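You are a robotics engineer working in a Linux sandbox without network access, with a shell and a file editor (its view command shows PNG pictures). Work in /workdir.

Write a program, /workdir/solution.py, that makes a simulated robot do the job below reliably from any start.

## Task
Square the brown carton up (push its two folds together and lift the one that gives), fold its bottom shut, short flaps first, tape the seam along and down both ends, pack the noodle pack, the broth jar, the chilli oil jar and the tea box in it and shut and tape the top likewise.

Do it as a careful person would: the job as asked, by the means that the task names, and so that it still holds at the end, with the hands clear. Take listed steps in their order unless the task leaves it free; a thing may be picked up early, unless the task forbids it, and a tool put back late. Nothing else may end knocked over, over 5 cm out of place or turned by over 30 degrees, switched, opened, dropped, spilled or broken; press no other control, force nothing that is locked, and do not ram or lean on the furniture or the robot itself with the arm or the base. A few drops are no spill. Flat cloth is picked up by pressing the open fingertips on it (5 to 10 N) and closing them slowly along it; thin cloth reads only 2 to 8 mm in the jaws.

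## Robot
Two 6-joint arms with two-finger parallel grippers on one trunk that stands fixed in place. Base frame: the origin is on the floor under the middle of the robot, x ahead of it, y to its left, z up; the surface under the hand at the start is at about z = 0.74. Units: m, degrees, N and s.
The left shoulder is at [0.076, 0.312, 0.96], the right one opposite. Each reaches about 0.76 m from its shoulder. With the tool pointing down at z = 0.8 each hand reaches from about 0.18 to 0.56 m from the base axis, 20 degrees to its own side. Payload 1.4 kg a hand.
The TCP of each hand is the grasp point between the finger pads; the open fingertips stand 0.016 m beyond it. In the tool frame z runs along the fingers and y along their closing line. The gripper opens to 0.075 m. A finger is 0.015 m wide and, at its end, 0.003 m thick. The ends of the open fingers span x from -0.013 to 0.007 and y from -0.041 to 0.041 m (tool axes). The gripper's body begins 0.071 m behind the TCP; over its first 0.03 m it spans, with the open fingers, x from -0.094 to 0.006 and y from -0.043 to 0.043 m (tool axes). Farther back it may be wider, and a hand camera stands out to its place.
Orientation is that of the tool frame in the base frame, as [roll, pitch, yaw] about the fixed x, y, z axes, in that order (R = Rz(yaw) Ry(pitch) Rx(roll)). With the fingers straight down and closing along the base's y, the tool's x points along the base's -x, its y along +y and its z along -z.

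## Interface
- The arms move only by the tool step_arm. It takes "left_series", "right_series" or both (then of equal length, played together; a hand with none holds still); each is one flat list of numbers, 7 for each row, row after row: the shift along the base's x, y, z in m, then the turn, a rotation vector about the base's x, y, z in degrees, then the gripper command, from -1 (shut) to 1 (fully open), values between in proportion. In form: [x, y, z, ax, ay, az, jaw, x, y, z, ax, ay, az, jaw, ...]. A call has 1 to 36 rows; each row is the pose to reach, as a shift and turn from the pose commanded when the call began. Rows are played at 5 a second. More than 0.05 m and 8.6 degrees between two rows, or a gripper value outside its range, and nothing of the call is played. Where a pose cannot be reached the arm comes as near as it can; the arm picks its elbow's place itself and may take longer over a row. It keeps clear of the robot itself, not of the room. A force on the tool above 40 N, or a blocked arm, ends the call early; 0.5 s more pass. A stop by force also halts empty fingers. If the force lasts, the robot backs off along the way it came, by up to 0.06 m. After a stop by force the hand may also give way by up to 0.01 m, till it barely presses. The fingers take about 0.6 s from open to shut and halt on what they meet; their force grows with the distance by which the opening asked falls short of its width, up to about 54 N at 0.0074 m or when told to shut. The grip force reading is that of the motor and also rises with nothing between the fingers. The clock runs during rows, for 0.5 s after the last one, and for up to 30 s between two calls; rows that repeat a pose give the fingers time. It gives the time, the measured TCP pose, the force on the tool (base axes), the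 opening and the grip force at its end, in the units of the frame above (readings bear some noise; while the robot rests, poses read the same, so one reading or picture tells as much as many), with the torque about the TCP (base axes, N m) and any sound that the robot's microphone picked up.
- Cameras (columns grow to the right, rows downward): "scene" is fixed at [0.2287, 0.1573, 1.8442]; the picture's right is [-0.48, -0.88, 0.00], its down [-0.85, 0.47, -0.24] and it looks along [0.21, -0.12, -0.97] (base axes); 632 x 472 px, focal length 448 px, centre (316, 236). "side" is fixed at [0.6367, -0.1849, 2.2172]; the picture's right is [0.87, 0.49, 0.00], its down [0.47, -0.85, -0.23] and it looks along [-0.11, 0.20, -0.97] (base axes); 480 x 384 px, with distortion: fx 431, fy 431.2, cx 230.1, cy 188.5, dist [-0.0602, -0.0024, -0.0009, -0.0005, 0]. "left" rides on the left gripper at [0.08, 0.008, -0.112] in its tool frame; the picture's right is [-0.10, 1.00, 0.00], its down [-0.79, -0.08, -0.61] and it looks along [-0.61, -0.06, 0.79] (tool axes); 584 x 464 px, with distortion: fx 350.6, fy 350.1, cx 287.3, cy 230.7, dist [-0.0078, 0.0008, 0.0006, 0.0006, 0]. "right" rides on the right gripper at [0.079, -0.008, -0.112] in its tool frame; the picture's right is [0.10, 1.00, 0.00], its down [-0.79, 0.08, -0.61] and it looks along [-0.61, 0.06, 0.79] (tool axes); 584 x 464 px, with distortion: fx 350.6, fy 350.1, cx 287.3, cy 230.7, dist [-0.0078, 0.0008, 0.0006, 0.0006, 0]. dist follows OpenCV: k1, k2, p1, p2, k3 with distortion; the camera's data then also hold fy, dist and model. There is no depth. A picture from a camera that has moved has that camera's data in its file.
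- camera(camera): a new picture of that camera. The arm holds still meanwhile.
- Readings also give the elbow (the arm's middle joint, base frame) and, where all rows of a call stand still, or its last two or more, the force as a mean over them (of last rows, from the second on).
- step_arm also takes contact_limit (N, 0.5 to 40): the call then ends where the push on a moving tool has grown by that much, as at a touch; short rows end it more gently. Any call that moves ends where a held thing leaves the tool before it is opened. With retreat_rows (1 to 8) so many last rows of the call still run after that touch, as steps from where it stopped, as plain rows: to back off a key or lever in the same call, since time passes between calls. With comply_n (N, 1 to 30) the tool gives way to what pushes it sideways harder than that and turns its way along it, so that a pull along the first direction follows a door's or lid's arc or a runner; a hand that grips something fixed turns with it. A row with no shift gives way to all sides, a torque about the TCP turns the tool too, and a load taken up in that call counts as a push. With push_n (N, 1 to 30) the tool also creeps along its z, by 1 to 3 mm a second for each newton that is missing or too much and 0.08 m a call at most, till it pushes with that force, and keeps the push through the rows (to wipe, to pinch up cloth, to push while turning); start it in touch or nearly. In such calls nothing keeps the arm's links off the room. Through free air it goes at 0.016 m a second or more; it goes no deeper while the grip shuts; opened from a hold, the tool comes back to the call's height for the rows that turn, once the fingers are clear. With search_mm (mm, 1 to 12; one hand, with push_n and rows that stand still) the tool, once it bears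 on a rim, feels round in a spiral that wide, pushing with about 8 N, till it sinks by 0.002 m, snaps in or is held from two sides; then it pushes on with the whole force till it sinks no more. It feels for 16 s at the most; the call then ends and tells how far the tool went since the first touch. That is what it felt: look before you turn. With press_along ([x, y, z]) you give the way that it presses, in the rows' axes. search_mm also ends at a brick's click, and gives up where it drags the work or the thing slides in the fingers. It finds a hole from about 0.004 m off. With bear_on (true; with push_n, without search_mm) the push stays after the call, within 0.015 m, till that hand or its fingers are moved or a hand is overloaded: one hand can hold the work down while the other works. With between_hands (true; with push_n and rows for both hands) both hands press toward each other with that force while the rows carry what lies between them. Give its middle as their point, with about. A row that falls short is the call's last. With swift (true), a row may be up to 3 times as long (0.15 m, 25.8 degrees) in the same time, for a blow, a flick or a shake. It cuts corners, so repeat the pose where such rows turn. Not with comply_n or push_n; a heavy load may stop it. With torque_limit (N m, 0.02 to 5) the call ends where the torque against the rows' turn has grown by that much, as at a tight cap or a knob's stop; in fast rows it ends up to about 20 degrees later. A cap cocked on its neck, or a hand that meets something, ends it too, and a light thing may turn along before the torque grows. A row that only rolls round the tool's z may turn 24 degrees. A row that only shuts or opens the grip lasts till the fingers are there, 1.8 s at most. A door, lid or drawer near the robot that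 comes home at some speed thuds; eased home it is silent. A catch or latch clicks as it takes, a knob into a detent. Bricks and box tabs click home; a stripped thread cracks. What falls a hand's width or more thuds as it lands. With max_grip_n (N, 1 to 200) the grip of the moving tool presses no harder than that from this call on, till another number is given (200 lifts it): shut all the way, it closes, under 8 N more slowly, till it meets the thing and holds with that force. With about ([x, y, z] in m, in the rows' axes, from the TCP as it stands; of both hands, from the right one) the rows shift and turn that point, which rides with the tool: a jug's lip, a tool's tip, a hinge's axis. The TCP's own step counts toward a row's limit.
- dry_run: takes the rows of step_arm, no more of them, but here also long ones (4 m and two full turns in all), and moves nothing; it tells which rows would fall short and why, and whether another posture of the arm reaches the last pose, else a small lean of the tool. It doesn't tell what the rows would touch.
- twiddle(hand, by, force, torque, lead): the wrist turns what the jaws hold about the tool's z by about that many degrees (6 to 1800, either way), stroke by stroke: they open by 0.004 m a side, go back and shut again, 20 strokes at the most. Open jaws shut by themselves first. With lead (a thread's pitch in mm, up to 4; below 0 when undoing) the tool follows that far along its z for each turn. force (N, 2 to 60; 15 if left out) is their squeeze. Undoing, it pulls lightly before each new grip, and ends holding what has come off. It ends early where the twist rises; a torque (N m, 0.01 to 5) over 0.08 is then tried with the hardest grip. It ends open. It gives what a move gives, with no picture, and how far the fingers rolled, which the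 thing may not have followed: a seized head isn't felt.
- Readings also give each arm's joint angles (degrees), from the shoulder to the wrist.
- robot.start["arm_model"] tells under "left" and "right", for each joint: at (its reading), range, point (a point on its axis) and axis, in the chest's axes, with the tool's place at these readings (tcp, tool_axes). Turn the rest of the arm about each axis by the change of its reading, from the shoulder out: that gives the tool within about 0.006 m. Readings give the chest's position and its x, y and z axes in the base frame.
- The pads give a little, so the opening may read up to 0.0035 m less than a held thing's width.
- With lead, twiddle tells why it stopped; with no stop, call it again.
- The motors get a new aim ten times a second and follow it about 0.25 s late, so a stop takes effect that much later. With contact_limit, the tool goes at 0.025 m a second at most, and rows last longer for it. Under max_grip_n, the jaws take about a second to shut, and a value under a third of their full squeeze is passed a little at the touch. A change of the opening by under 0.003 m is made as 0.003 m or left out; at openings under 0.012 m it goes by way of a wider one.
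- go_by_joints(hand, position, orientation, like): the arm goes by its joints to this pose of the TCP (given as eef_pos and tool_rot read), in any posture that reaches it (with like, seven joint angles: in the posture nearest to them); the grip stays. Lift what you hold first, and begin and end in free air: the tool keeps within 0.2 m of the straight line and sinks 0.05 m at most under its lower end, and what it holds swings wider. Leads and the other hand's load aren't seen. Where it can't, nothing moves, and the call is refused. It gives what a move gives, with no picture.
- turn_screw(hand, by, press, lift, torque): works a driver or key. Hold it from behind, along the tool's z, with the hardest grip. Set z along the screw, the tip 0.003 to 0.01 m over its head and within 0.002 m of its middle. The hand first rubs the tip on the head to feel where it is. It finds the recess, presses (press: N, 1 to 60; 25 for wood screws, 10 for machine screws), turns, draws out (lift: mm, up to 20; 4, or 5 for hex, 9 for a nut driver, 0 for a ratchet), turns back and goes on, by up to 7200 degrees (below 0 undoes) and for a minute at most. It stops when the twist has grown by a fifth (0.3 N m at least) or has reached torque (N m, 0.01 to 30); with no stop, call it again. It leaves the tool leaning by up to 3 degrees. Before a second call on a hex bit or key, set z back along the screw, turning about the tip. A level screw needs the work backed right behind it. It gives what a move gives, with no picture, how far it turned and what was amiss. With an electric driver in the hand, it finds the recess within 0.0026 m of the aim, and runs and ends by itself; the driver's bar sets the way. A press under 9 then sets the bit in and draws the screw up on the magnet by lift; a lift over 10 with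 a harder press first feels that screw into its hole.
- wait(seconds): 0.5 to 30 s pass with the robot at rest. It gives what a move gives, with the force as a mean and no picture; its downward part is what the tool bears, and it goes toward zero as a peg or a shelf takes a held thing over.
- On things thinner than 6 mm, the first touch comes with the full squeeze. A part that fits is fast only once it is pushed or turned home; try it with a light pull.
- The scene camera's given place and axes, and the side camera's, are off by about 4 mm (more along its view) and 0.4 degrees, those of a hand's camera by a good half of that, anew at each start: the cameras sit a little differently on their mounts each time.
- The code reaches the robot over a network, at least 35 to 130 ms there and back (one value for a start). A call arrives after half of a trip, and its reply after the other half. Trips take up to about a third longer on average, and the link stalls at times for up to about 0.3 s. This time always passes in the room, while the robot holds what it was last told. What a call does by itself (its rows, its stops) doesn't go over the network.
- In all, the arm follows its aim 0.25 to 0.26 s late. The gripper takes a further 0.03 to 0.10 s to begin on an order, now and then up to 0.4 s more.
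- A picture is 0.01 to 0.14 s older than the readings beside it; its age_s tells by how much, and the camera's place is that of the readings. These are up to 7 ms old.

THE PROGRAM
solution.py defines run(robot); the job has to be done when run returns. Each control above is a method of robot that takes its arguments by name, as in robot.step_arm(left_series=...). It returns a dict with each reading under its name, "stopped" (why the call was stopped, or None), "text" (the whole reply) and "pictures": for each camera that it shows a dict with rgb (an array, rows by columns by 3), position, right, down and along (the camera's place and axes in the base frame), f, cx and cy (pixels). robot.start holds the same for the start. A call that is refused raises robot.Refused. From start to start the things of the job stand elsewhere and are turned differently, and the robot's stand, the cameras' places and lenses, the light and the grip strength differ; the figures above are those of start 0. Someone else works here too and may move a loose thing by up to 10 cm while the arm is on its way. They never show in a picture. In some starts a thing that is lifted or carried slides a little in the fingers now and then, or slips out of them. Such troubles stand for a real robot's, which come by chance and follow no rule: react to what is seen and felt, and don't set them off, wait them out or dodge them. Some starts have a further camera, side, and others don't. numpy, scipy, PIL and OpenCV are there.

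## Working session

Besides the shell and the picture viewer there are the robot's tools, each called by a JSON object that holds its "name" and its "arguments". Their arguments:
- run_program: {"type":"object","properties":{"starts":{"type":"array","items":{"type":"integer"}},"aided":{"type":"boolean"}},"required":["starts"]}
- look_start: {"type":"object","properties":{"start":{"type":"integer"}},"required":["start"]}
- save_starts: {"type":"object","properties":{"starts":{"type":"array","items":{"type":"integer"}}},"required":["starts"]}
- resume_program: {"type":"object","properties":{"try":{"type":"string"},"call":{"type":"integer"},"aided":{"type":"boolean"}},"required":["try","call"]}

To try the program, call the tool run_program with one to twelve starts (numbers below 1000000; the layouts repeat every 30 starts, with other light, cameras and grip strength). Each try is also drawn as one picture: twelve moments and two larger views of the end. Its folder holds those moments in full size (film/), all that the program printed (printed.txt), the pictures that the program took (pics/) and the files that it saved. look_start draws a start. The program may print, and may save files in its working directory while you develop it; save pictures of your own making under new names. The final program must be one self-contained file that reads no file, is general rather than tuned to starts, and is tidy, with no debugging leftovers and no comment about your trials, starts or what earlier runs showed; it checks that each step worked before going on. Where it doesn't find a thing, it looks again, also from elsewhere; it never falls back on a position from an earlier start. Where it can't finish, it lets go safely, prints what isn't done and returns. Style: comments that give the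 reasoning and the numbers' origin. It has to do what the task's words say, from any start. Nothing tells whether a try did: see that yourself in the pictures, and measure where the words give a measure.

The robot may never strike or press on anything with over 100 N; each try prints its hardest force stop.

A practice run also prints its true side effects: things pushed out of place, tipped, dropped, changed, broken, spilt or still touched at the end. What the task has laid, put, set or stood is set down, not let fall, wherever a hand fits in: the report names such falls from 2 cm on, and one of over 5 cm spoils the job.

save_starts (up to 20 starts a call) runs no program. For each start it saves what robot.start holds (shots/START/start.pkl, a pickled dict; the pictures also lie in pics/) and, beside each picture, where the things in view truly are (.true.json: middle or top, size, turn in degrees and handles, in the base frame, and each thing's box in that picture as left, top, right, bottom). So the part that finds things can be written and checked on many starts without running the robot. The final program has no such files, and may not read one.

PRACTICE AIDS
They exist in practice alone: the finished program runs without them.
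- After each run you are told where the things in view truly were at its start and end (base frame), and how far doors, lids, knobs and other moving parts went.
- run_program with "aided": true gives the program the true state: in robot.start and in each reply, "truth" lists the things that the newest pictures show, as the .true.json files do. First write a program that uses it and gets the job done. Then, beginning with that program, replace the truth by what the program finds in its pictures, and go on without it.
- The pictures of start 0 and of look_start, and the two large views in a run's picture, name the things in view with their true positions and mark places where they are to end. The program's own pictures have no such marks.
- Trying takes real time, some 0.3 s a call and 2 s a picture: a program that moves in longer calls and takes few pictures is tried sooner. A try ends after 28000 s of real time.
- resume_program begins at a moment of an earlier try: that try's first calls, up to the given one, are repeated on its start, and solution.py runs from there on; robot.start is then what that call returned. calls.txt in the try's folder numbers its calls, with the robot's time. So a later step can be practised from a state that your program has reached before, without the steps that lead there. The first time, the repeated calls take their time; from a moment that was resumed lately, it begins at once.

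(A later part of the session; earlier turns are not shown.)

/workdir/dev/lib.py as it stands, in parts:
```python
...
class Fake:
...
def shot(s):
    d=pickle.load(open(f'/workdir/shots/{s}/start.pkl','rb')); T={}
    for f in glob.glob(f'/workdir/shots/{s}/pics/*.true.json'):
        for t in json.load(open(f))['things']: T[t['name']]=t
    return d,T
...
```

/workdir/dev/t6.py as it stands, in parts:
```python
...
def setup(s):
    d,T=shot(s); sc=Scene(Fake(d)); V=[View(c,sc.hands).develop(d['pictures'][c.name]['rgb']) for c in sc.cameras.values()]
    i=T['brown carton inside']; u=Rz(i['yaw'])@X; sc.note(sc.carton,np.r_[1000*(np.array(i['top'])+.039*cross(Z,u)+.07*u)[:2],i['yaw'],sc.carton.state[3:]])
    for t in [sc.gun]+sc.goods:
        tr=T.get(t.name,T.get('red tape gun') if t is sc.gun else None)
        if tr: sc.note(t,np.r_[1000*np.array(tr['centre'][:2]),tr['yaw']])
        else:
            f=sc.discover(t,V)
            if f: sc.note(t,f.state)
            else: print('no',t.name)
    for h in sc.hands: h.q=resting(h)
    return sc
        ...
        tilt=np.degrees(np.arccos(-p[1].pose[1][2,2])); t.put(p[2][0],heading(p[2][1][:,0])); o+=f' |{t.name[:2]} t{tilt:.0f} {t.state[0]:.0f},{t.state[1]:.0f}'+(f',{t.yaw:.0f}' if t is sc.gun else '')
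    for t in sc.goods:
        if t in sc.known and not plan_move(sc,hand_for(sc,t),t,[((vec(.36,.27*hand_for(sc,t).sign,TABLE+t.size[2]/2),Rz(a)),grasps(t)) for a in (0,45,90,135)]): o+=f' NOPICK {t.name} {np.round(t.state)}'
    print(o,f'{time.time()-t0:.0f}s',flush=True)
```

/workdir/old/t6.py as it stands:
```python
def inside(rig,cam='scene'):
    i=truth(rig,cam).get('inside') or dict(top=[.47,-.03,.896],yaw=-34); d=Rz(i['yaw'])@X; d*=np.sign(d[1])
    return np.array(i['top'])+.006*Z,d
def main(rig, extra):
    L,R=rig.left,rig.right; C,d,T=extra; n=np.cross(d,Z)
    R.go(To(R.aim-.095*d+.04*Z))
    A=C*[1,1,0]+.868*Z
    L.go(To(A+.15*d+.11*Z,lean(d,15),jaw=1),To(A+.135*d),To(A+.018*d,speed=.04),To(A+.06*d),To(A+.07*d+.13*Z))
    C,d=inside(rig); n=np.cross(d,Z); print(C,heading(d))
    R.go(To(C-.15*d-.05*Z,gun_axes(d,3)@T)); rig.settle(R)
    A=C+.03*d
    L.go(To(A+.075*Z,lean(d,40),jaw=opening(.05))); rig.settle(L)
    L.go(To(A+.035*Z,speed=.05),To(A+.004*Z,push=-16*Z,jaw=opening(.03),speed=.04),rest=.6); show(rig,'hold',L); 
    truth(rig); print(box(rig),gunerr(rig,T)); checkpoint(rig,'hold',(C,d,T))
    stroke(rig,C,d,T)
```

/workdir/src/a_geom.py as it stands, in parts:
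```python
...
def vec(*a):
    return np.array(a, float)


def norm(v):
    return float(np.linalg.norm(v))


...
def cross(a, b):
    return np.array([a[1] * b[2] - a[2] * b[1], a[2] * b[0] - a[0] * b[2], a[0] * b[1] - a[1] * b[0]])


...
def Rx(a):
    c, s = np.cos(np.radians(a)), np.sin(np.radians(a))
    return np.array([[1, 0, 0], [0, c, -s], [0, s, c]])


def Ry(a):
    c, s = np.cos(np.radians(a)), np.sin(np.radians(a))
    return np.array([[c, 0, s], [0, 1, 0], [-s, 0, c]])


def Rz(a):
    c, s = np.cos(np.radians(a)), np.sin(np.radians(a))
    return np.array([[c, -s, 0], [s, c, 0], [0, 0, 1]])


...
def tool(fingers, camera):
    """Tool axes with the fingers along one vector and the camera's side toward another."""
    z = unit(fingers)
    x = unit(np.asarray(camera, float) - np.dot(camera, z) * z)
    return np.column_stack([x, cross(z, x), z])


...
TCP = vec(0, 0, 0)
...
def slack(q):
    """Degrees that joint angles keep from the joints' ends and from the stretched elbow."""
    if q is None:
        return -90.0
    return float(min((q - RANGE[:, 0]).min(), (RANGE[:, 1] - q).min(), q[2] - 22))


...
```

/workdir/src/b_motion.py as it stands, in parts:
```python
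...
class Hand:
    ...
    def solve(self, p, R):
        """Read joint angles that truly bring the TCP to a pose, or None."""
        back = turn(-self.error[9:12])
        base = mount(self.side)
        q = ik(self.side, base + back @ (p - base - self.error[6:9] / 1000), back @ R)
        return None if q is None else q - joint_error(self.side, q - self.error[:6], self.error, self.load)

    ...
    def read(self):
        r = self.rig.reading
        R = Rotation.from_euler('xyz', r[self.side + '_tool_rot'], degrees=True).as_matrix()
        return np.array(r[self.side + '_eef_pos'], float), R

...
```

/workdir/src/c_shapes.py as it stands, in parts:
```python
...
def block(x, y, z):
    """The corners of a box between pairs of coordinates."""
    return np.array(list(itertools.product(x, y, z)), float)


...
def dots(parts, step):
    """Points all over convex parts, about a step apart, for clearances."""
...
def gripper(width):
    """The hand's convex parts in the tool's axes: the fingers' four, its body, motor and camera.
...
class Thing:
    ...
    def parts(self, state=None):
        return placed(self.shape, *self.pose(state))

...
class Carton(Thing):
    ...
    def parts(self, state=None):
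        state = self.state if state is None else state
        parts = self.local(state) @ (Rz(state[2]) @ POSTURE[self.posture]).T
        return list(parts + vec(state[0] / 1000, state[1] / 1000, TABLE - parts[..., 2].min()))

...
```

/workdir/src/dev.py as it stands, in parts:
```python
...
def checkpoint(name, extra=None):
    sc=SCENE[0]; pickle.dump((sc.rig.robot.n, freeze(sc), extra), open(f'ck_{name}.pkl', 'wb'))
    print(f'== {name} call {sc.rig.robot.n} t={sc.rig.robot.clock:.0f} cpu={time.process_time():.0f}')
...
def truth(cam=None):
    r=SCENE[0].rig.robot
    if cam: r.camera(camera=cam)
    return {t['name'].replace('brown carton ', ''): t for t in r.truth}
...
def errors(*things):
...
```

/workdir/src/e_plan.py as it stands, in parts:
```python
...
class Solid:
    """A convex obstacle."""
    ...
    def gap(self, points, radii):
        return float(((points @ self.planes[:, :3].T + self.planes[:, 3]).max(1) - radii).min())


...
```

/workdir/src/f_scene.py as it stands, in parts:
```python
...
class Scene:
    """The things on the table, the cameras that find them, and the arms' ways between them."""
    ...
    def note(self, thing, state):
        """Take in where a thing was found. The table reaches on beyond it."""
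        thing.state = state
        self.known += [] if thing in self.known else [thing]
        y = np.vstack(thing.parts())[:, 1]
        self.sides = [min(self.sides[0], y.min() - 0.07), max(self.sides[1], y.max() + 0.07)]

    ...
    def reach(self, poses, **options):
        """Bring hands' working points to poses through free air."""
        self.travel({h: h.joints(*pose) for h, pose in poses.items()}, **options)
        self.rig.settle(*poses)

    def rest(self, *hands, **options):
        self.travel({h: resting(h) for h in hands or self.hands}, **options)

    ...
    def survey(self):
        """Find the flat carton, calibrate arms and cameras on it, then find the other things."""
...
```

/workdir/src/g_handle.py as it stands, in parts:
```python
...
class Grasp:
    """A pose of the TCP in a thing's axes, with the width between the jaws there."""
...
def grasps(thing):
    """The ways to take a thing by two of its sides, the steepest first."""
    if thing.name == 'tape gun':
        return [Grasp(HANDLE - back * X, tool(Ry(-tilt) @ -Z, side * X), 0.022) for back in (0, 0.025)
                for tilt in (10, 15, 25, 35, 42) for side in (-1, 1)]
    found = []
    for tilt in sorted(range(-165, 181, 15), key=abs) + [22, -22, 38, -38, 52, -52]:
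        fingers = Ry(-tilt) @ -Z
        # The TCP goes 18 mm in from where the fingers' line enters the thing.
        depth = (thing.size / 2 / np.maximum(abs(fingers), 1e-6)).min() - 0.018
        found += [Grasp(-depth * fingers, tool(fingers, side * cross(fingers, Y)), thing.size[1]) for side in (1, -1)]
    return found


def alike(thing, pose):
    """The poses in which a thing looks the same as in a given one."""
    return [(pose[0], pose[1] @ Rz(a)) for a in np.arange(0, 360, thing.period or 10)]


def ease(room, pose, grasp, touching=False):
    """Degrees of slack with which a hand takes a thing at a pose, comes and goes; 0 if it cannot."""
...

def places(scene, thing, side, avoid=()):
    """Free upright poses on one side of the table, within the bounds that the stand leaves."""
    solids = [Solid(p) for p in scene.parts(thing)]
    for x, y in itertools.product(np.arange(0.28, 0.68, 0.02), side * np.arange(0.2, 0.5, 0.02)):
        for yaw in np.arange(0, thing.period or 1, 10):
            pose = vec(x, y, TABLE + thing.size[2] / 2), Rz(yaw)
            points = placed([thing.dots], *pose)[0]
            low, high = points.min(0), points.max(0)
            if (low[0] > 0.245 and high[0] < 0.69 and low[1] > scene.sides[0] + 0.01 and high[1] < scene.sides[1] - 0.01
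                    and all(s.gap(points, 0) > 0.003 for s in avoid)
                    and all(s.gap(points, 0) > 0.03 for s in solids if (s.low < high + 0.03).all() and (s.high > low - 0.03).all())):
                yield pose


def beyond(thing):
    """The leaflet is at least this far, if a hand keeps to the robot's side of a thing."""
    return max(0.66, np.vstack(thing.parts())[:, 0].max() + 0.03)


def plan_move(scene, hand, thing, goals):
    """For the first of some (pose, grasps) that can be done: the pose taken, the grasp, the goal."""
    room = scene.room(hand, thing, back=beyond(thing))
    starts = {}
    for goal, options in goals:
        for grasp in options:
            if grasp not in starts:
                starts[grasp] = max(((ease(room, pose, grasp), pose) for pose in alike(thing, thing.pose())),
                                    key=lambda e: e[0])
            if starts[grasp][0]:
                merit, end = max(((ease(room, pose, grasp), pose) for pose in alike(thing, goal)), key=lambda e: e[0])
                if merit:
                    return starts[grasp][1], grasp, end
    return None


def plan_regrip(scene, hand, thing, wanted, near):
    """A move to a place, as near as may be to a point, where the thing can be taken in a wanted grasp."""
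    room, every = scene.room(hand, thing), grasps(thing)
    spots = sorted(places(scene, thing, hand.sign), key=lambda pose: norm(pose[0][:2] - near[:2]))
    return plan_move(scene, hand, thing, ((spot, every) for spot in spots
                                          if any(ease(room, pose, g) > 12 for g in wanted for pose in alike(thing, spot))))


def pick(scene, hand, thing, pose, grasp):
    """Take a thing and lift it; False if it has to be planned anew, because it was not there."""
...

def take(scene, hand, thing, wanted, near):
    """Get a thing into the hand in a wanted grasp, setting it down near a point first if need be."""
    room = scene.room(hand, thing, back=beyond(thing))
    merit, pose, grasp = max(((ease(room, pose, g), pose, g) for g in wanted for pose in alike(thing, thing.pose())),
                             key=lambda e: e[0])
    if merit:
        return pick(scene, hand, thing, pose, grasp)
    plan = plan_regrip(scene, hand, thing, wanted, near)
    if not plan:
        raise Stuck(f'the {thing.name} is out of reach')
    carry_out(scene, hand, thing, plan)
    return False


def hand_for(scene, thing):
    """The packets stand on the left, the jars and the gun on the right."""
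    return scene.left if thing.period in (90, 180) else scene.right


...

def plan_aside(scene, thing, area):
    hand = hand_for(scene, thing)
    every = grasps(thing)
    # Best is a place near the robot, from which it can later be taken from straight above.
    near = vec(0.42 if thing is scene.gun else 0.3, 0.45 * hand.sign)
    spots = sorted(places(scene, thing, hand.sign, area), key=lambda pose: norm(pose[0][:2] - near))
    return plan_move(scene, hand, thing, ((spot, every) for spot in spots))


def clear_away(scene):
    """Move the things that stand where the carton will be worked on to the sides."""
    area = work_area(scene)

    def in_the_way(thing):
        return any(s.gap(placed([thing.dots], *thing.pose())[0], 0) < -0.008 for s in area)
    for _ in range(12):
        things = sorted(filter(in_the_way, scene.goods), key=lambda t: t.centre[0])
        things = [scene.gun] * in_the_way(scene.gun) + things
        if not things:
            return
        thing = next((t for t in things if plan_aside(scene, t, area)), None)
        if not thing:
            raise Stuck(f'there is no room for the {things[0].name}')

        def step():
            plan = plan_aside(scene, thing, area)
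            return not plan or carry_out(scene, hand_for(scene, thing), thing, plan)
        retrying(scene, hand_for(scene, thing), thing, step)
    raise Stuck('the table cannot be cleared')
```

```bash
cd /workdir && cat > dev/pk.py <<'E'
exec(open('/workdir/dev/lib.py').read())
d,T=shot(0); sc=Scene(Fake(d)); c=sc.carton; c.posture='upright'
print('yaws',[round(shot(s)[1]['brown carton inside']['yaw']) for s in range(30)])
def test(x0,t,hand,s,l,cam,off=0,depth=.004):
    c.state=np.r_[1000*x0,0,-90,90,90,90,90,90,0,0,0,0]; parts=c.parts(); S=[Solid(p) for p in parts]
    res=[]
    for tilt in (-15,-10,-5,0,5,10,15,20):
      for roll in (-12,-6,0,6,12):
        R=tool(-Z,cam)@Ry(tilt)@Rx(roll); p=vec(x0+l,s+off,.748+t.size[2]-depth)
        pts=dots(gripper(t.size[1]+.008),.008)@R.T+p
        g=min(a.gap(pts+dz*Z,0) for a in S for dz in (0,.02,.04,.07,.1))
        res.append((round(g*1000),round(slack(hand.solve(p,R))),round(slack(hand.solve(p+.09*Z,R))),round(slack(hand.solve(p+.17*Z,R))),tilt,roll))
    res.sort(key=lambda r:-min(r[0],r[1],r[2]+5,r[3]+12)); return res[:3]
n,b,ch,te=sc.goods; L,R=sc.hands
for x0 in (.33,.36):
    print(x0)
    for nm,a in dict(nA=(n,L,-.025,.025,Y,.015),nB=(n,L,.045,.028,Y,.015),nB2=(n,L,.045,.028,-Y,-.035),nC=(n,L,.045,-.028,Y,.015),bA=(b,R,-.04,-.04,-X),bB=(b,R,-.06,-.038,-X),cA=(ch,R,.03,-.042,-X),cB=(ch,R,0,-.042,-X),cC=(ch,R,-.06,.022,-Y),tA=(te,L,.075,.005,Y),tB=(te,L,.06,-.04,-X)).items(): print(' ',nm,test(x0,*a))
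E
OMP_NUM_THREADS=1 python3 dev/pk.py
```

```text
yaws [-79, 22, -168, -95, -97, -99, -93, -94, -108, -114, -106, 165, -86, -165, 155, -65, 150, 160, -88, -2, -152, -122, 147, -87, 176, -151, -101, -73, 165, -100]
0.33
  nA [(-2, 67, 50, 32, -15, -12), (-2, 60, 43, 26, -15, -6), (-2, 53, 36, 19, -15, 0)]
  nB [(-2, 58, 54, 36, -15, -12), (-2, 63, 47, 29, -15, -6), (-2, 58, 40, 22, -15, 0)]
  nB2 [(-2, -2, -2, -2, 15, -12), (-2, 0, 0, 0, 20, -12), (-2, -3, -3, -3, 20, -6)]
  nC [(-2, 47, 56, 38, -15, -12), (-2, 52, 50, 32, -15, -6), (-2, 56, 44, 27, -15, 0)]
  bA [(12, 41, 23, 6, -5, 6), (12, 37, 19, 1, 0, 6), (16, 35, 17, -1, -5, 12)]
  bB [(-1, 56, 39, 21, -15, 0), (-1, 45, 27, 9, -15, 12), (-1, 54, 35, 17, -10, 0)]
  cA [(15, 45, 28, 10, 0, -6), (14, 42, 25, 7, -5, 0), (17, 38, 21, 2, 0, 0)]
  cB [(17, 41, 24, 6, 0, 0), (15, 48, 31, 13, 0, -6), (14, 46, 28, 10, -5, 0)]
  cC [(1, 57, 50, 33, -15, 12), (1, 61, 46, 28, -10, 12), (1, 60, 41, 24, -5, 12)]
  tA [(6, 60, 40, 23, -10, -6), (6, 55, 36, 19, -5, -6), (6, 50, 32, 14, 0, -6)]
  tB [(1, 42, 24, 7, -10, -12), (1, 38, 20, 3, -5, -12), (1, 34, 16, -1, 0, -12)]
0.36
  nA [(-2, 64, 47, 30, -15, -12), (-2, 57, 40, 23, -15, -6), (-2, 49, 32, 14, -15, 0)]
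  nB [(-2, 64, 52, 34, -15, -12), (-2, 62, 44, 27, -15, -6), (-2, 54, 36, 19, -15, 0)]
  nB2 [(-2, -1, -1, -1, 10, -12), (-2, 1, 1, 1, 15, -12), (-2, -2, -2, -2, 15, -6)]
  nC [(-2, 52, 55, 37, -15, -12), (-2, 57, 48, 31, -15, -6), (-2, 61, 42, 25, -15, 0)]
  bA [(12, 39, 21, 3, -5, 6), (12, 34, 17, -2, 0, 6), (16, 32, 15, -3, -5, 12)]
  bB [(-1, 58, 39, 21, -15, 0), (-1, 44, 26, 8, -15, 12), (-1, 53, 34, 16, -10, 0)]
  cA [(15, 42, 25, 7, 0, -6), (14, 39, 22, 4, -5, 0), (12, 47, 30, 12, -5, -6)]
  cB [(15, 45, 28, 10, 0, -6), (17, 38, 21, 3, 0, 0), (14, 43, 26, 8, -5, 0)]
  cC [(1, 64, 49, 31, -15, 12), (1, 62, 44, 27, -10, 12), (1, 57, 39, 22, -5, 12)]
  tA [(6, 57, 39, 21, -10, -6), (6, 52, 34, 17, -5, -6), (6, 48, 30, 12, 0, -6)]
  tB [(1, 41, 23, 6, -10, -12), (1, 36, 19, 1, -5, -12), (1, 31, 14, -4, 0, -12)]
```

```bash
cd /workdir && python3 - <<'E'
import re
p='src/g_handle.py'; s=open(p).read()
s=s.replace('''    found = []
    for tilt in sorted(range(-165, 181, 15), key=abs) + [22, -22, 38, -38, 52, -52]:
        fingers = Ry(-tilt) @ -Z
        # The TCP goes 18 mm in from where the fingers' line enters the thing.
        depth = (thing.size / 2 / np.maximum(abs(fingers), 1e-6)).min() - 0.018
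        found += [Grasp(-depth * fingers, tool(fingers, side * cross(fingers, Y)), thing.size[1]) for side in (1, -1)]
    return found


def alike(thing, pose):
    """The poses in which a thing looks the same as in a given one."""
    return [(pose[0], pose[1] @ Rz(a)) for a in np.arange(0, 360, thing.period or 10)]
''','''    found = []
    for tilt in sorted(range(-165, 181, 15), key=abs) + [22, -22, 38, -38, 52, -52]:
        fingers = Ry(-tilt) @ -Z
        # The TCP goes 18 mm in from where the fingers' line enters the thing.
        depth = (thing.size / 2 / np.maximum(abs(fingers), 1e-6)).min() - 0.018
        found += [Grasp(-depth * fingers, tool(fingers, side * cross(fingers, Y)), thing.size[1]) for side in (1, -1)]
    # At the end of its reach the hand lies so flat that only a grip near the top keeps the camera up.
    edge = vec(-0.008 if not thing.period else 0.018 - thing.size[0] / 2, 0, thing.size[2] / 2 - 0.01)
    return found + [Grasp(edge, tool(Ry(-tilt) @ -Z, -X), thing.size[1]) for tilt in (45, 50, 55, 59, 62)]


def alike(thing, pose, askew=(0,)):
    """The poses in which a thing looks the same as in a given one, or is askew by some degrees."""
    return [(pose[0], Rz(b) @ pose[1] @ Rz(a)) for a in np.arange(0, 360, thing.period or 10) for b in askew]
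''')
s=s.replace('''    room = scene.room(hand, thing, back=beyond(thing))
    starts = {}
    for goal, options in goals:
        for grasp in options:
            if grasp not in starts:
                starts[grasp] = max(((ease(room, pose, grasp), pose) for pose in alike(thing, thing.pose())),
                                    key=lambda e: e[0])
            if starts[grasp][0]:
                merit, end = max(((ease(room, pose, grasp), pose) for pose in alike(thing, goal)), key=lambda e: e[0])
                if merit:
                    return starts[grasp][1], grasp, end
    return None


def plan_regrip(scene, hand, thing, wanted, near):
    """A move to a place, as near as may be to a point, where the thing can be taken in a wanted grasp."""
    room, every = scene.room(hand, thing), grasps(thing)
    spots = sorted(places(scene, thing, hand.sign), key=lambda pose: norm(pose[0][:2] - near[:2]))
    return plan_move(scene, hand, thing, ((spot, every) for spot in spots
                                          if any(ease(room, pose, g) > 12 for g in wanted for pose in alike(thing, spot))))
''','''    room, starts = scene.room(hand, thing, back=beyond(thing)), []
    # Where no square grip is in reach, the shutting jaws turn a packet toward themselves.
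    for askew in [(0,)] + [(-a, a) for a in (10, 20, 28) if thing.period in (90, 180)]:
        starts = starts or [(grasp, pose) for grasp in grasps(thing)
                            for merit, pose in [easiest(room, alike(thing, thing.pose(), askew), grasp)] if merit]
    for goal in goals if starts else ():
        for grasp, start in starts:
            merit, end = easiest(room, alike(thing, goal), grasp)
            if merit:
                return start, grasp, end
    return None


def plan_staging(scene, hand, thing, wanted, near, area):
    """A move to a place outside an area and near a point, where the thing can be taken as wanted."""
    room = scene.room(hand, thing)
    spots = sorted(places(scene, thing, hand.sign, area), key=lambda pose: norm(pose[0][:2] - near))
    return plan_move(scene, hand, thing, (spot for spot in spots if not wanted
                                          or any(easiest(room, alike(thing, spot), g)[0] > 12 for g in wanted)))
''')
s=s.replace('''def places(scene''','''def easiest(room, poses, grasp):
    return max(((ease(room, pose, grasp), pose) for pose in poses), key=lambda e: e[0])


def places(scene''')
s=s.replace('''    """For the first of some (pose, grasps) that can be done: the pose taken, the grasp, the goal."""''','''    """For the first of some goals that can be reached: the pose taken, the grasp, the pose left."""''')
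s=s.replace('''def take(scene, hand, thing, wanted, near):
    """Get a thing into the hand in a wanted grasp, setting it down near a point first if need be."""
    room = scene.room(hand, thing, back=beyond(thing))
    merit, pose, grasp = max(((ease(room, pose, g), pose, g) for g in wanted for pose in alike(thing, thing.pose())),
                             key=lambda e: e[0])
    if merit:
        return pick(scene, hand, thing, pose, grasp)
    plan = plan_regrip(scene, hand, thing, wanted, near)
''','''def plan_pick(scene, hand, thing, wanted):
    room = scene.room(hand, thing, back=beyond(thing))
    return next(((pose, grasp) for grasp in wanted
                 for merit, pose in [easiest(room, alike(thing, thing.pose()), grasp)] if merit), None)


def take(scene, hand, thing, wanted, near, area=()):
    """Get a thing into the hand in a wanted grasp, setting it down near a point first if need be."""
    plan = plan_pick(scene, hand, thing, wanted)
    if plan:
        return pick(scene, hand, thing, *plan)
    plan = plan_staging(scene, hand, thing, wanted, near, area)
''')
a=s.index('def plan_aside'); b=s.index('def clear_away')
s=s[:a]+'''def packing_grasps(thing):
    """From above and shallow, so that the hand fits into the carton; packets with a lean for reach."""
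    return [Grasp((thing.size[2] / 2 - 0.005) * Z, tool(Ry(-tilt) @ -Z, -X), thing.size[1])
            for tilt in {0: (0, 4), 90: (5, 10), 180: (10, 15)}[thing.period]]


def plan_aside(scene, thing, area):
    hand = hand_for(scene, thing)
    if thing is scene.gun:
        return plan_staging(scene, hand, thing, [], vec(0.42, -0.45), area)
    # Best is a place near the robot, from which it can later be taken from straight above.
    near = vec(0.3, 0.45 * hand.sign)
    return (plan_staging(scene, hand, thing, packing_grasps(thing), near, area)
            or plan_staging(scene, hand, thing, [], near, area))


'''+s[b:]
open(p,'w').write(s)
p='dev/t6.py'; s=open(p).read()
s=s.replace("            else: print('no',t.name)","            else: print('no',t.name); t.state=vec(600,-450,0); sc.note(t,t.state) if t is sc.gun else 0")
a=s.index("    for t in sc.goods:\n        if t in sc.known and not plan_move")
s=s[:a]+'''    c=sc.carton; c.posture='upright'; c.state=np.r_[340,0,-90,90,90,90,90,90,0,0,0,0]
    for t in sc.goods:
        if t not in sc.known: continue
        h=hand_for(sc,t)
        if not plan_pick(sc,h,t,packing_grasps(t)):
            p=plan_staging(sc,h,t,packing_grasps(t),vec(.33,.27*h.sign),[Solid(block((.2,.5),(-.19,.19),(.6,.9)))])
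            o+=f' /{t.name[:2]} '+(f't{np.degrees(np.arccos(-p[1].pose[1][2,2])):.0f} {1000*p[2][0][0]:.0f},{1000*p[2][0][1]:.0f}' if p else f'NOPICK {np.round(t.state)}')
        sc.known.remove(t)
    print(o,f'{time.time()-t0:.0f}s',flush=True)
'''
open(p,'w').write(s)
E
export OMP_NUM_THREADS=1; (python3 dev/t6.py $(seq 0 14) > /tmp/a.txt 2>&1 &) ; python3 dev/t6.py $(seq 15 29) > /tmp/b.txt 2>&1; sleep 20; cat /tmp/a.txt /tmp/b.txt | sed 's/sides //'
```

```text
 0 [-0.59  0.55] gun [ 588. -437.   -8.] |no t15 300,460 |ch t45 300,-460 /br t15 320,-280 /te t45 320,280 2s
 1 [-0.55  0.55] gun [ 438. -260.   15.] |ta t10 420,-460,0 |ch t0 300,-400 |br t30 600,-360 /no t52 320,280 /br t15 320,-280 4s
 2 [-0.55  0.55] gun [ 719. -357.   -8.] |no t15 300,460 |br t0 300,-460 |te t0 380,460 |ch t0 360,-400 /no t45 320,280 4s
 3 [-0.55  0.55] gun [ 649. -358.   -0.] |br t0 300,-460 |no t15 300,460 /ch t52 320,-280 /te t30 320,280 3s
 4 [-0.55  0.55] gun [ 526. -368.  -14.] |ta t10 420,-460,0 |br t0 300,-400 |ch t30 600,-360 /ch t15 320,-280 /te t30 320,280 4s
 5 [-0.55  0.55] gun [ 659. -331.  345.] |ta t15 420,-440,0 |br t15 600,-340 |ch t38 620,-440 /br t15 320,-280 /ch t30 320,-280 /te t30 320,280 6s
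 6 [-0.68  0.55] gun [ 522. -525.   21.] |br t0 300,-460 |no t15 300,460 |ch t0 360,-400 |te t0 380,460 /no t45 320,280 4s
 7 [-0.64  0.55] gun [ 611. -495.  353.] |te t0 300,460 |br t0 300,-460 |no t15 400,460 /ch t30 320,-280 4s
 8 [-0.62  0.55] gun [ 677. -471.   20.] |ch t0 300,-460 |no t15 300,460 |te t45 380,460 /no t45 320,280 /br t45 320,-280 4s
 9 [-0.55  0.55] gun [ 658. -348.    0.] |ta t25 420,-440,0 |no t15 300,460 |br t15 600,-340 |te t0 380,460 |ch t30 620,-440 /no t45 320,280 /br t15 320,-280 /ch t30 320,-280 8s
10 [-0.55  0.55] gun [ 436. -304.  -19.] |ta t10 420,-460,0 |ch t0 300,-400 |no t30 300,460 |br t30 600,-360 /br t15 320,-280 /te t45 320,280 4s
11 [-0.58  0.55] gun [ 517. -434.   19.] |ch t0 300,-460 |no t15 300,460 |te t15 380,460 |br t45 360,-400 /no t45 320,280 3s
12 [-0.58  0.55] gun [ 435. -458.    5.] |no t15 300,460 |br t30 280,-420 /ch t45 320,-280 /te t45 320,280 2s
13 [-0.55  0.55] gun [ 597. -405.    7.] |no t15 300,460 |br t0 300,-460 |ch t45 360,-400 /te t30 320,280 3s
14 [-0.55  0.55] gun [ 725. -352.  339.] |br t0 300,-460 |no t15 300,460 |ch t45 360,-400 /te t30 320,280 4s
15 [-0.55  0.55] gun [ 499. -405.   17.] |ta t10 420,-460,0 |no t15 300,460 |ch t0 300,-400 /br t50 320,-280 /te t30 320,280 3s
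16 [-0.55  0.55] gun [ 579. -395.   12.] |no t15 300,460 |br t0 300,-460 |ch t0 360,-400 /te t30 320,280 3s
17 [-0.64  0.55] gun [ 575. -472.   30.] |br t0 300,-460 |no t15 300,460 |te t15 380,460 /no t45 320,280 /ch t15 320,-280 3s
18 [-0.55  0.55] gun [ 555. -376.  353.] |ta t10 420,-460,0 |no t15 300,460 |ch t0 300,-400 |br t45 600,-360 /br t15 320,-280 6s
19 [-0.6   0.55] gun [ 704. -443.  349.] |no t15 300,460 |br t0 300,-460 |te t15 380,460 /no t45 320,280 /ch t15 320,-280 5s
no tape gun
20 [-0.58  0.55] gun [ 600. -450.    0.] |no t15 300,460 |ch t0 300,-460 |br t15 360,-400 /te t0 320,280 4s
21 [-0.65  0.55] gun [ 596. -513.   15.] |te t0 300,460 |ch t15 300,-460 |no t30 400,460 /br t30 320,-280 4s
22 [-0.55  0.55] gun [ 502. -317.  -10.] |ta t10 420,-460,0 |no t15 300,460 |te t0 380,460 |br t0 300,-400 |ch t15 600,-360 /no t45 320,280 /ch t15 320,-280 5s
23 [-0.55  0.55] gun [ 545. -396.    1.] |ta t10 420,-460,0 |ch t0 300,-400 |no t15 300,460 |br t15 600,-360 /br t15 320,-280 /te t30 320,280 5s
24 [-0.66  0.55] gun [ 453. -518.   18.] |br t0 300,-460 |no t15 300,460 |ch t0 360,-400 |te t30 380,460 /no t45 320,280 4s
25 [-0.55  0.55] gun [ 600. -363.   29.] |te t0 300,460 |br t15 300,-460 |ch t45 360,-400 /no t22 320,280 2s
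26 [-0.55  0.55] gun [ 573. -375.    5.] |ta t10 420,-460,0 |no t15 300,460 |te t0 380,460 |ch t45 300,-400 /no t45 320,280 2s
27 [-0.55  0.55] gun [ 736. -388.  350.] |br t0 300,-460 |te t0 300,460 |no t15 400,460 /ch t52 320,-280 4s
28 [-0.55  0.58] gun [ 529. -328.   28.] |ta t10 420,-460,0 |br t45 300,-400 /ch t55 320,-260 /te t30 320,280 2s
29 [-0.55  0.61] gun [ 472. -356.   17.] |ta t10 420,-460,0 |br t0 300,-400 |ch t45 600,-360 /ch t15 320,-280 /te t0 320,280 4s
```

```bash
cd /workdir
cat > exp/s2.py <<'E'
_pick=pick
def pick(sc,h,t,pose,g):
    e0=errors(t); ok=_pick(sc,h,t,pose,g); print(f'({sc.rig.robot.n}) pick',e0,'->',errors(t),ok,f'w{h.width}'); return ok
def main(sc, extra):
    sc.survey(); print(errors()); checkpoint('seen')
    clear_away(sc); sc.rest(); truth('scene'); print(errors()); checkpoint('clear')
E
sed -i 's/^    s=_c(c,v); print.*/    s=_c(c,v); print("shares",np.round(np.sort(s)[[0,2,len(s)\/\/2]],2)); return s/' src/dev.py; ./mk s2.py
```

```text
(no output)
```

{"name": "run_program", "arguments": {"starts": [1,3,5,22,28], "aided": true}}

```text
start 1: the program ran to its end; ended at 204 s after 103 calls; force stops 0; side effects: none; picture: runs/052_start1/film.png
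truly, at the start (base frame, m): brown carton middle [0.444, 0.194, 0.742], turned 22.0 degrees; noodle pack middle [0.727, 0.392, 0.761], turned 137.0 degrees; brown carton inside top [0.459, 0.157, 0.813], turned 22.0 degrees; broth jar middle [0.602, -0.006, 0.773], turned -91.0 degrees; chilli oil jar middle [0.483, -0.045, 0.769], turned -54.0 degrees; tea box middle [0.422, 0.391, 0.77], turned 138.0 degrees; brown carton left top flap middle [0.378, 0.25, 0.748], turned to 0.0 degrees (shut 90.0, open 0.0); brown carton front top flap middle [0.413, 0.269, 0.742], turned to 0.0 degrees (shut 90.0, open 0.0); brown carton left wall middle [0.407, 0.179, 0.748], turned to 2.0 degrees (shut 90.0, open 0.0); red tape gun middle [0.438, -0.26, 0.769], turned 15.0 degrees; brown carton left bottom flap middle [0.436, 0.107, 0.748], turned to 0.0 degrees (shut 90.0, open 0.0); brown carton front bottom flap middle [0.475, 0.118, 0.742], turned to 0.0 degrees (shut 90.0, open 0.0); brown carton back top flap middle [0.543, 0.322, 0.751], turned to 0.0 degrees (shut 90.0, open 0.0); brown carton back wall middle [0.574, 0.246, 0.751], turned to 178.0 degrees (shut 90.0, open 0.0); brown carton back bottom flap middle [0.604, 0.171, 0.751], turned to 0.0 degrees (shut 90.0, open 0.0); brown carton right bottom flap middle [0.64, 0.19, 0.744], turned to -0.0 degrees (shut 90.0, open 0.0)
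truly, at the end (base frame, m): noodle pack middle [0.727, 0.392, 0.761], turned 137.0 degrees; brown carton inside top [0.459, 0.157, 0.813], turned 22.0 degrees; broth jar middle [0.632, -0.432, 0.773], turned -130.0 degrees; chilli oil jar middle [0.593, -0.333, 0.769], turned -75.0 degrees; tea box middle [0.291, 0.455, 0.77], turned -179.0 degrees; red tape gun middle [0.416, -0.433, 0.769], turned 0.0 degrees; brown carton left top flap middle [0.378, 0.25, 0.748], turned to 0.0 degrees (shut 90.0, open 0.0); brown carton front top flap middle [0.413, 0.269, 0.742], turned to 0.0 degrees (shut 90.0, open 0.0); brown carton left wall middle [0.407, 0.179, 0.748], turned to 2.0 degrees (shut 90.0, open 0.0); brown carton back top flap middle [0.543, 0.322, 0.751], turned to 0.0 degrees (shut 90.0, open 0.0); brown carton right top flap middle [0.582, 0.333, 0.744], turned to -0.0 degrees (shut 90.0, open 0.0); brown carton back wall middle [0.574, 0.246, 0.751], turned to 178.0 degrees (shut 90.0, open 0.0); brown carton left bottom flap middle [0.436, 0.107, 0.748], turned to 0.0 degrees (shut 90.0, open 0.0); brown carton front bottom flap middle [0.475, 0.118, 0.742], turned to 0.0 degrees (shut 90.0, open 0.0)
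truly, parts that move: brown carton left top flap turns from 90 (shut) to 0 (open) degrees: 0 at the start, 0 to 0 on the way, 0 at the end; brown carton front top flap turns from 90 (shut) to 0 (open) degrees: 0 at the start, 0 to 0 on the way, 0 at the end; brown carton left wall turns from 90 (shut) to 0 (open) degrees: 2 at the start, 2 to 2 on the way, 2 at the end; brown carton left bottom flap turns from 90 (shut) to 0 (open) degrees: 0 at the start, 0 to 0 on the way, 0 at the end; brown carton front bottom flap turns from 90 (shut) to 0 (open) degrees: 0 at the start, 0 to 0 on the way, 0 at the end; brown carton back top flap turns from 90 (shut) to 0 (open) degrees: 0 at the start, 0 to 0 on the way, 0 at the end; brown carton back wall turns from 90 (shut) to 0 (open) degrees: 178 at the start, 178 to 178 on the way, 178 at the end; brown carton back bottom flap turns from 90 (shut) to 0 (open) degrees: 0 at the start, 0 to 0 on the way, 0 at the end
 car [ 3 -1]0 tap [ 3 -1]0 noo [5 1]-0 bro [ 2 -3] chi [3 0] tea [ 5 -1]0
== seen call 46 t=92 cpu=15
(55) pick  tap [ 3 -1]0 ->  tap [ 7 -5]-1 True w0.0218
(65) pick  tea [ 5 -1]0 ->  tea [ 6 -2]0 True w0.047
(80) pick  chi [3 0] ->  chi [ 7 -1] True w0.0434
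(95) pick  bro [ 2 -3] ->  bro [6 0] True w0.0516
 car [ 3 -1]0 tap [ 4 -7]0 noo [5 1]-0 bro [ 8 -8] chi [ 7 -7] tea [9 5]-1
== clear call 103 t=204 cpu=22

start 3: the program ran to its end; ended at 177 s after 75 calls; force stops 0; side effects: none; picture: runs/052_start3/film.png
truly, at the start (base frame, m): brown carton middle [0.527, 0.05, 0.742], turned -95.0 degrees; noodle pack middle [0.467, 0.253, 0.761], turned -17.0 degrees; brown carton inside top [0.488, 0.054, 0.813], turned -95.0 degrees; broth jar middle [0.461, -0.228, 0.773], turned 58.0 degrees; chilli oil jar middle [0.689, -0.001, 0.769], turned 162.0 degrees; tea box middle [0.668, 0.295, 0.77], turned -159.0 degrees; brown carton back bottom flap middle [0.435, -0.083, 0.751], turned to 0.0 degrees (shut 90.0, open 0.0); brown carton back wall middle [0.516, -0.089, 0.751], turned to 178.0 degrees (shut 90.0, open 0.0); brown carton front bottom flap middle [0.446, 0.057, 0.742], turned to 0.0 degrees (shut 90.0, open 0.0); brown carton left bottom flap middle [0.453, 0.097, 0.748], turned to 0.0 degrees (shut 90.0, open 0.0); brown carton back top flap middle [0.597, -0.095, 0.751], turned to 0.0 degrees (shut 90.0, open 0.0); brown carton left wall middle [0.53, 0.09, 0.748], turned to 2.0 degrees (shut 90.0, open 0.0); brown carton front top flap middle [0.608, 0.044, 0.742], turned to 0.0 degrees (shut 90.0, open 0.0); brown carton left top flap middle [0.607, 0.084, 0.748], turned to 0.0 degrees (shut 90.0, open 0.0)
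truly, at the end (base frame, m): brown carton middle [0.527, 0.05, 0.742], turned -95.0 degrees; noodle pack middle [0.301, 0.452, 0.761], turned 90.0 degrees; brown carton inside top [0.488, 0.054, 0.813], turned -95.0 degrees; broth jar middle [0.299, -0.452, 0.773], turned 129.0 degrees; chilli oil jar middle [0.689, -0.001, 0.769], turned 162.0 degrees; tea box middle [0.668, 0.295, 0.77], turned -159.0 degrees; brown carton right bottom flap middle [0.436, -0.123, 0.744], turned to -0.0 degrees (shut 90.0, open 0.0); brown carton back bottom flap middle [0.435, -0.083, 0.751], turned to 0.0 degrees (shut 90.0, open 0.0); brown carton left bottom flap middle [0.453, 0.097, 0.748], turned to 0.0 degrees (shut 90.0, open 0.0); brown carton right wall middle [0.513, -0.129, 0.744], turned to 2.0 degrees (shut 90.0, open 0.0)
truly, parts that move: brown carton back bottom flap turns from 90 (shut) to 0 (open) degrees: 0 at the start, 0 to 0 on the way, 0 at the end; brown carton back wall turns from 90 (shut) to 0 (open) degrees: 178 at the start, 178 to 178 on the way, 178 at the end; brown carton front bottom flap turns from 90 (shut) to 0 (open) degrees: 0 at the start, 0 to 0 on the way, 0 at the end; brown carton left bottom flap turns from 90 (shut) to 0 (open) degrees: 0 at the start, 0 to 0 on the way, 0 at the end; brown carton back top flap turns from 90 (shut) to 0 (open) degrees: 0 at the start, 0 to 0 on the way, 0 at the end; brown carton left wall turns from 90 (shut) to 0 (open) degrees: 2 at the start, 2 to 2 on the way, 2 at the end; brown carton front top flap turns from 90 (shut) to 0 (open) degrees: 0 at the start, 0 to 0 on the way, 0 at the end; brown carton left top flap turns from 90 (shut) to 0 (open) degrees: 0 at the start, 0 to 0 on the way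, 0 at the end
 car [-3 -1]1 tap [-3  2]-1 noo [-4 -1]-0 bro [ 0 -1] chi [-5 -1] tea [-6 -1]2
== seen call 46 t=114 cpu=15
(52) pick  bro [ 0 -1] ->  bro [-2 -1] True w0.0516
(68) pick  noo [-4 -1]-0 ->  noo [-2  1]0 True w0.0497
 car [-3 -1]1 tap [-3  2]-1 noo [-1  8]0 bro [ 1 -8] chi [-5 -1] tea [-6 -1]2
== clear call 75 t=177 cpu=18

start 5: the program ran to its end; ended at 186 s after 93 calls; force stops 0; side effects: none; picture: runs/052_start5/film.png
truly, at the start (base frame, m): brown carton middle [0.54, 0.168, 0.742], turned -99.0 degrees; noodle pack middle [0.491, 0.386, 0.761], turned 1.0 degrees; brown carton inside top [0.501, 0.174, 0.813], turned -99.0 degrees; broth jar middle [0.595, -0.118, 0.773], turned -20.0 degrees; chilli oil jar middle [0.684, -0.182, 0.769], turned 87.0 degrees; tea box middle [0.641, 0.407, 0.77], turned -4.0 degrees; brown carton left bottom flap middle [0.47, 0.22, 0.748], turned to 0.0 degrees (shut 90.0, open 0.0); brown carton front bottom flap middle [0.46, 0.181, 0.742], turned to 0.0 degrees (shut 90.0, open 0.0); brown carton left wall middle [0.546, 0.208, 0.748], turned to 2.0 degrees (shut 90.0, open 0.0); brown carton back bottom flap middle [0.438, 0.043, 0.751], turned to 0.0 degrees (shut 90.0, open 0.0); brown carton left top flap middle [0.623, 0.196, 0.748], turned to 0.0 degrees (shut 90.0, open 0.0); brown carton front top flap middle [0.62, 0.156, 0.742], turned to 0.0 degrees (shut 90.0, open 0.0); brown carton right bottom flap middle [0.436, 0.002, 0.744], turned to -0.0 degrees (shut 90.0, open 0.0); brown carton back wall middle [0.519, 0.03, 0.751], turned to 178.0 degrees (shut 90.0, open 0.0); brown carton right wall middle [0.512, -0.01, 0.744], turned to 2.0 degrees (shut 90.0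, open 0.0)
truly, at the end (base frame, m): brown carton middle [0.54, 0.168, 0.742], turned -99.0 degrees; noodle pack middle [0.491, 0.386, 0.761], turned 1.0 degrees; brown carton inside top [0.501, 0.174, 0.813], turned -99.0 degrees; broth jar middle [0.297, -0.403, 0.773], turned 131.0 degrees; chilli oil jar middle [0.595, -0.341, 0.769], turned 87.0 degrees; tea box middle [0.641, 0.407, 0.77], turned -4.0 degrees; red tape gun middle [0.426, -0.458, 0.769], turned 0.0 degrees; brown carton left bottom flap middle [0.47, 0.22, 0.748], turned to 0.0 degrees (shut 90.0, open 0.0); brown carton front bottom flap middle [0.46, 0.181, 0.742], turned to 0.0 degrees (shut 90.0, open 0.0); brown carton left wall middle [0.546, 0.208, 0.748], turned to 2.0 degrees (shut 90.0, open 0.0)
truly, parts that move: brown carton left bottom flap turns from 90 (shut) to 0 (open) degrees: 0 at the start, 0 to 0 on the way, 0 at the end; brown carton front bottom flap turns from 90 (shut) to 0 (open) degrees: 0 at the start, 0 to 0 on the way, 0 at the end; brown carton left wall turns from 90 (shut) to 0 (open) degrees: 2 at the start, 2 to 2 on the way, 2 at the end; brown carton back bottom flap turns from 90 (shut) to 0 (open) degrees: 0 at the start, 0 to 0 on the way, 0 at the end; brown carton left top flap turns from 90 (shut) to 0 (open) degrees: 0 at the start, 0 to 0 on the way, 0 at the end; brown carton front top flap turns from 90 (shut) to 0 (open) degrees: 0 at the start, 0 to 0 on the way, 0 at the end; brown carton right bottom flap turns from 90 (shut) to 0 (open) degrees: -0 at the start, -0 to -0 on the way, -0 at the end; brown carton back wall turns from 90 (shut) to 0 (open) degrees: 178 at the start, 178 to 178 on the way, 178 at the end
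 car [1 2]-0 tap [-4  2]-2 noo [1 1]0 bro [5 4] chi [-2  1] tea [2 0]-2
== seen call 47 t=96 cpu=16
(59) pick  tap [-4  2]-2 ->  tap [-10   1]1 True w0.0218
(71) pick  bro [5 4] ->  bro [6 0] True w0.0511
(86) pick  chi [-2  1] ->  chi [6 0] True w0.0437
 car [1 2]-0 tap [-6 -2]0 noo [1 1]0 bro [3 3] chi [5 1] tea [2 0]-2
== clear call 93 t=186 cpu=21

start 22: the program ran to its end; ended at 241 s after 124 calls; force stops 0; side effects: none; picture: runs/052_start22/film.png
truly, at the start (base frame, m): noodle pack middle [0.42, 0.301, 0.761], turned -169.0 degrees; brown carton inside top [0.432, 0.059, 0.813], turned 147.0 degrees; broth jar middle [0.491, -0.178, 0.773], turned -169.0 degrees; chilli oil jar middle [0.578, -0.185, 0.769], turned 158.0 degrees; tea box middle [0.46, 0.21, 0.77], turned 11.0 degrees; brown carton back bottom flap middle [0.338, 0.17, 0.751], turned to 0.0 degrees (shut 90.0, open 0.0); brown carton back wall middle [0.293, 0.102, 0.751], turned to 178.0 degrees (shut 90.0, open 0.0); brown carton front bottom flap middle [0.455, 0.094, 0.742], turned to 0.0 degrees (shut 90.0, open 0.0); brown carton back top flap middle [0.249, 0.034, 0.751], turned to 0.0 degrees (shut 90.0, open 0.0); brown carton left bottom flap middle [0.486, 0.068, 0.748], turned to 0.0 degrees (shut 90.0, open 0.0); brown carton left wall middle [0.444, 0.004, 0.748], turned to 2.0 degrees (shut 90.0, open 0.0); brown carton front top flap middle [0.366, -0.043, 0.742], turned to 0.0 degrees (shut 90.0, open 0.0); brown carton left top flap middle [0.401, -0.061, 0.748], turned to 0.0 degrees (shut 90.0, open 0.0); red tape gun middle [0.502, -0.317, 0.769], turned -10.0 degrees; carton leaflet middle [0.772, 0.116, 0.873], turned -101.0 degrees
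truly, at the end (base frame, m): noodle pack middle [0.293, 0.45, 0.761], turned -91.0 degrees; brown carton inside top [0.432, 0.059, 0.813], turned 147.0 degrees; broth jar middle [0.297, -0.392, 0.773], turned -119.0 degrees; chilli oil jar middle [0.609, -0.352, 0.769], turned 139.0 degrees; tea box middle [0.375, 0.459, 0.77], turned 90.0 degrees; red tape gun middle [0.425, -0.455, 0.769], turned 0.0 degrees; brown carton right bottom flap middle [0.302, 0.189, 0.744], turned to -0.0 degrees (shut 90.0, open 0.0); brown carton back bottom flap middle [0.338, 0.17, 0.751], turned to 0.0 degrees (shut 90.0, open 0.0); brown carton back wall middle [0.293, 0.102, 0.751], turned to 178.0 degrees (shut 90.0, open 0.0); brown carton left top flap middle [0.401, -0.061, 0.748], turned to 0.0 degrees (shut 90.0, open 0.0); brown carton front bottom flap middle [0.455, 0.094, 0.742], turned to 0.0 degrees (shut 90.0, open 0.0)
truly, parts that move: brown carton back bottom flap turns from 90 (shut) to 0 (open) degrees: 0 at the start, 0 to 0 on the way, 0 at the end; brown carton back wall turns from 90 (shut) to 0 (open) degrees: 178 at the start, 178 to 178 on the way, 178 at the end; brown carton front bottom flap turns from 90 (shut) to 0 (open) degrees: 0 at the start, 0 to 0 on the way, 0 at the end; brown carton back top flap turns from 90 (shut) to 0 (open) degrees: 0 at the start, 0 to 0 on the way, 0 at the end; brown carton left bottom flap turns from 90 (shut) to 0 (open) degrees: 0 at the start, 0 to 0 on the way, 0 at the end; brown carton left wall turns from 90 (shut) to 0 (open) degrees: 2 at the start, 2 to 2 on the way, 2 at the end; brown carton front top flap turns from 90 (shut) to 0 (open) degrees: 0 at the start, 0 to 0 on the way, 0 at the end;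 brown carton left top flap turns from 90 (shut) to 0 (open) degrees: 0 at the start, 0 to 0 on the way, 0 at the end
 car [ 0 -5]-0 tap [-1 -3]1 noo [ 0 -4]-0 chi [-1 -4] tea [ 2 -4]1 bro [-1 -4]
== seen call 50 t=110 cpu=18
(59) pick  tap [-1 -3]1 ->  tap [-4 -5]1 True w0.0217
(73) pick  noo [ 0 -4]-0 ->  noo [5 0]0 True w0.0495
(86) pick  tea [ 2 -4]1 ->  tea [ 2 -4]0 True w0.0473
(98) pick  bro [-1 -4] ->  bro [ 2 -9] True w0.0512
(115) pick  chi [-1 -4] ->  chi [ 3 -6] True w0.0437
 car [ 0 -5]-0 tap [-5 -5]0 noo [ 7 10]1 chi [-9 -8] tea [5 1]0 bro [ 3 -8]
== clear call 124 t=240 cpu=27
slack 115r:-2

start 28: the program ran to its end; ended at 157 s after 77 calls; force stops 0; side effects: none; picture: runs/052_start28/film.png
truly, at the start (base frame, m): noodle pack middle [0.497, 0.446, 0.761], turned 63.0 degrees; brown carton inside top [0.484, 0.146, 0.813], turned 165.0 degrees; broth jar middle [0.688, -0.145, 0.773], turned -163.0 degrees; chilli oil jar middle [0.721, -0.06, 0.769], turned 75.0 degrees; tea box middle [0.615, 0.413, 0.77], turned -171.0 degrees; red tape gun middle [0.529, -0.328, 0.769], turned 28.0 degrees; brown carton right bottom flap middle [0.321, 0.23, 0.744], turned to -0.0 degrees (shut 90.0, open 0.0); brown carton back bottom flap middle [0.361, 0.223, 0.751], turned to 0.0 degrees (shut 90.0, open 0.0); brown carton back wall middle [0.339, 0.145, 0.751], turned to 178.0 degrees (shut 90.0, open 0.0)
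truly, at the end (base frame, m): brown carton middle [0.474, 0.108, 0.742], turned 165.0 degrees; noodle pack middle [0.497, 0.446, 0.761], turned 63.0 degrees; brown carton inside top [0.484, 0.146, 0.813], turned 165.0 degrees; broth jar middle [0.596, -0.335, 0.773], turned 168.0 degrees; chilli oil jar middle [0.721, -0.06, 0.769], turned 75.0 degrees; tea box middle [0.615, 0.413, 0.77], turned -171.0 degrees; red tape gun middle [0.423, -0.441, 0.769], turned -1.0 degrees; brown carton back bottom flap middle [0.361, 0.223, 0.751], turned to 0.0 degrees (shut 90.0, open 0.0); brown carton back wall middle [0.339, 0.145, 0.751], turned to 178.0 degrees (shut 90.0, open 0.0); brown carton front bottom flap middle [0.496, 0.186, 0.742], turned to 0.0 degrees (shut 90.0, open 0.0); brown carton back top flap middle [0.317, 0.066, 0.751], turned to 0.0 degrees (shut 90.0, open 0.0); brown carton left bottom flap middle [0.533, 0.172, 0.748], turned to 0.0 degrees (shut 90.0, open 0.0)
truly, parts that move: brown carton right bottom flap turns from 90 (shut) to 0 (open) degrees: -0 at the start, -0 to -0 on the way, -0 at the end; brown carton back bottom flap turns from 90 (shut) to 0 (open) degrees: 0 at the start, 0 to 0 on the way, 0 at the end; brown carton back wall turns from 90 (shut) to 0 (open) degrees: 178 at the start, 178 to 178 on the way, 178 at the end; brown carton front bottom flap turns from 90 (shut) to 0 (open) degrees: 0 at the start, 0 to 0 on the way, 0 at the end; brown carton left bottom flap turns from 90 (shut) to 0 (open) degrees: 0 at the start, 0 to 0 on the way, 0 at the end; brown carton back top flap turns from 90 (shut) to 0 (open) degrees: 0 at the start, 0 to 0 on the way, 0 at the end; brown carton left wall turns from 90 (shut)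 to 0 (open) degrees: 2 at the start, 2 to 2 on the way, 2 at the end; brown carton front top flap turns from 90 (shut) to 0 (open) degrees: 0 at the start, 0 to 0 on the way, 0 at the end
 car [0 0]-0 tap [ 0 -1]1 noo [0 1]-1 bro [ 4 -3] chi [ 2 -1] tea [5 2]2
== seen call 46 t=97 cpu=15
(56) pick  tap [ 0 -1]1 ->  tap [-5 -1]1 True w0.0219
(68) pick  bro [ 4 -3] ->  bro [10 -1] True w0.0513
 car [0 0]-0 tap [-3  1]1 noo [0 1]-1 bro [ 4 -5] chi [ 2 -1] tea [5 2]2
== clear call 77 t=157 cpu=17
```

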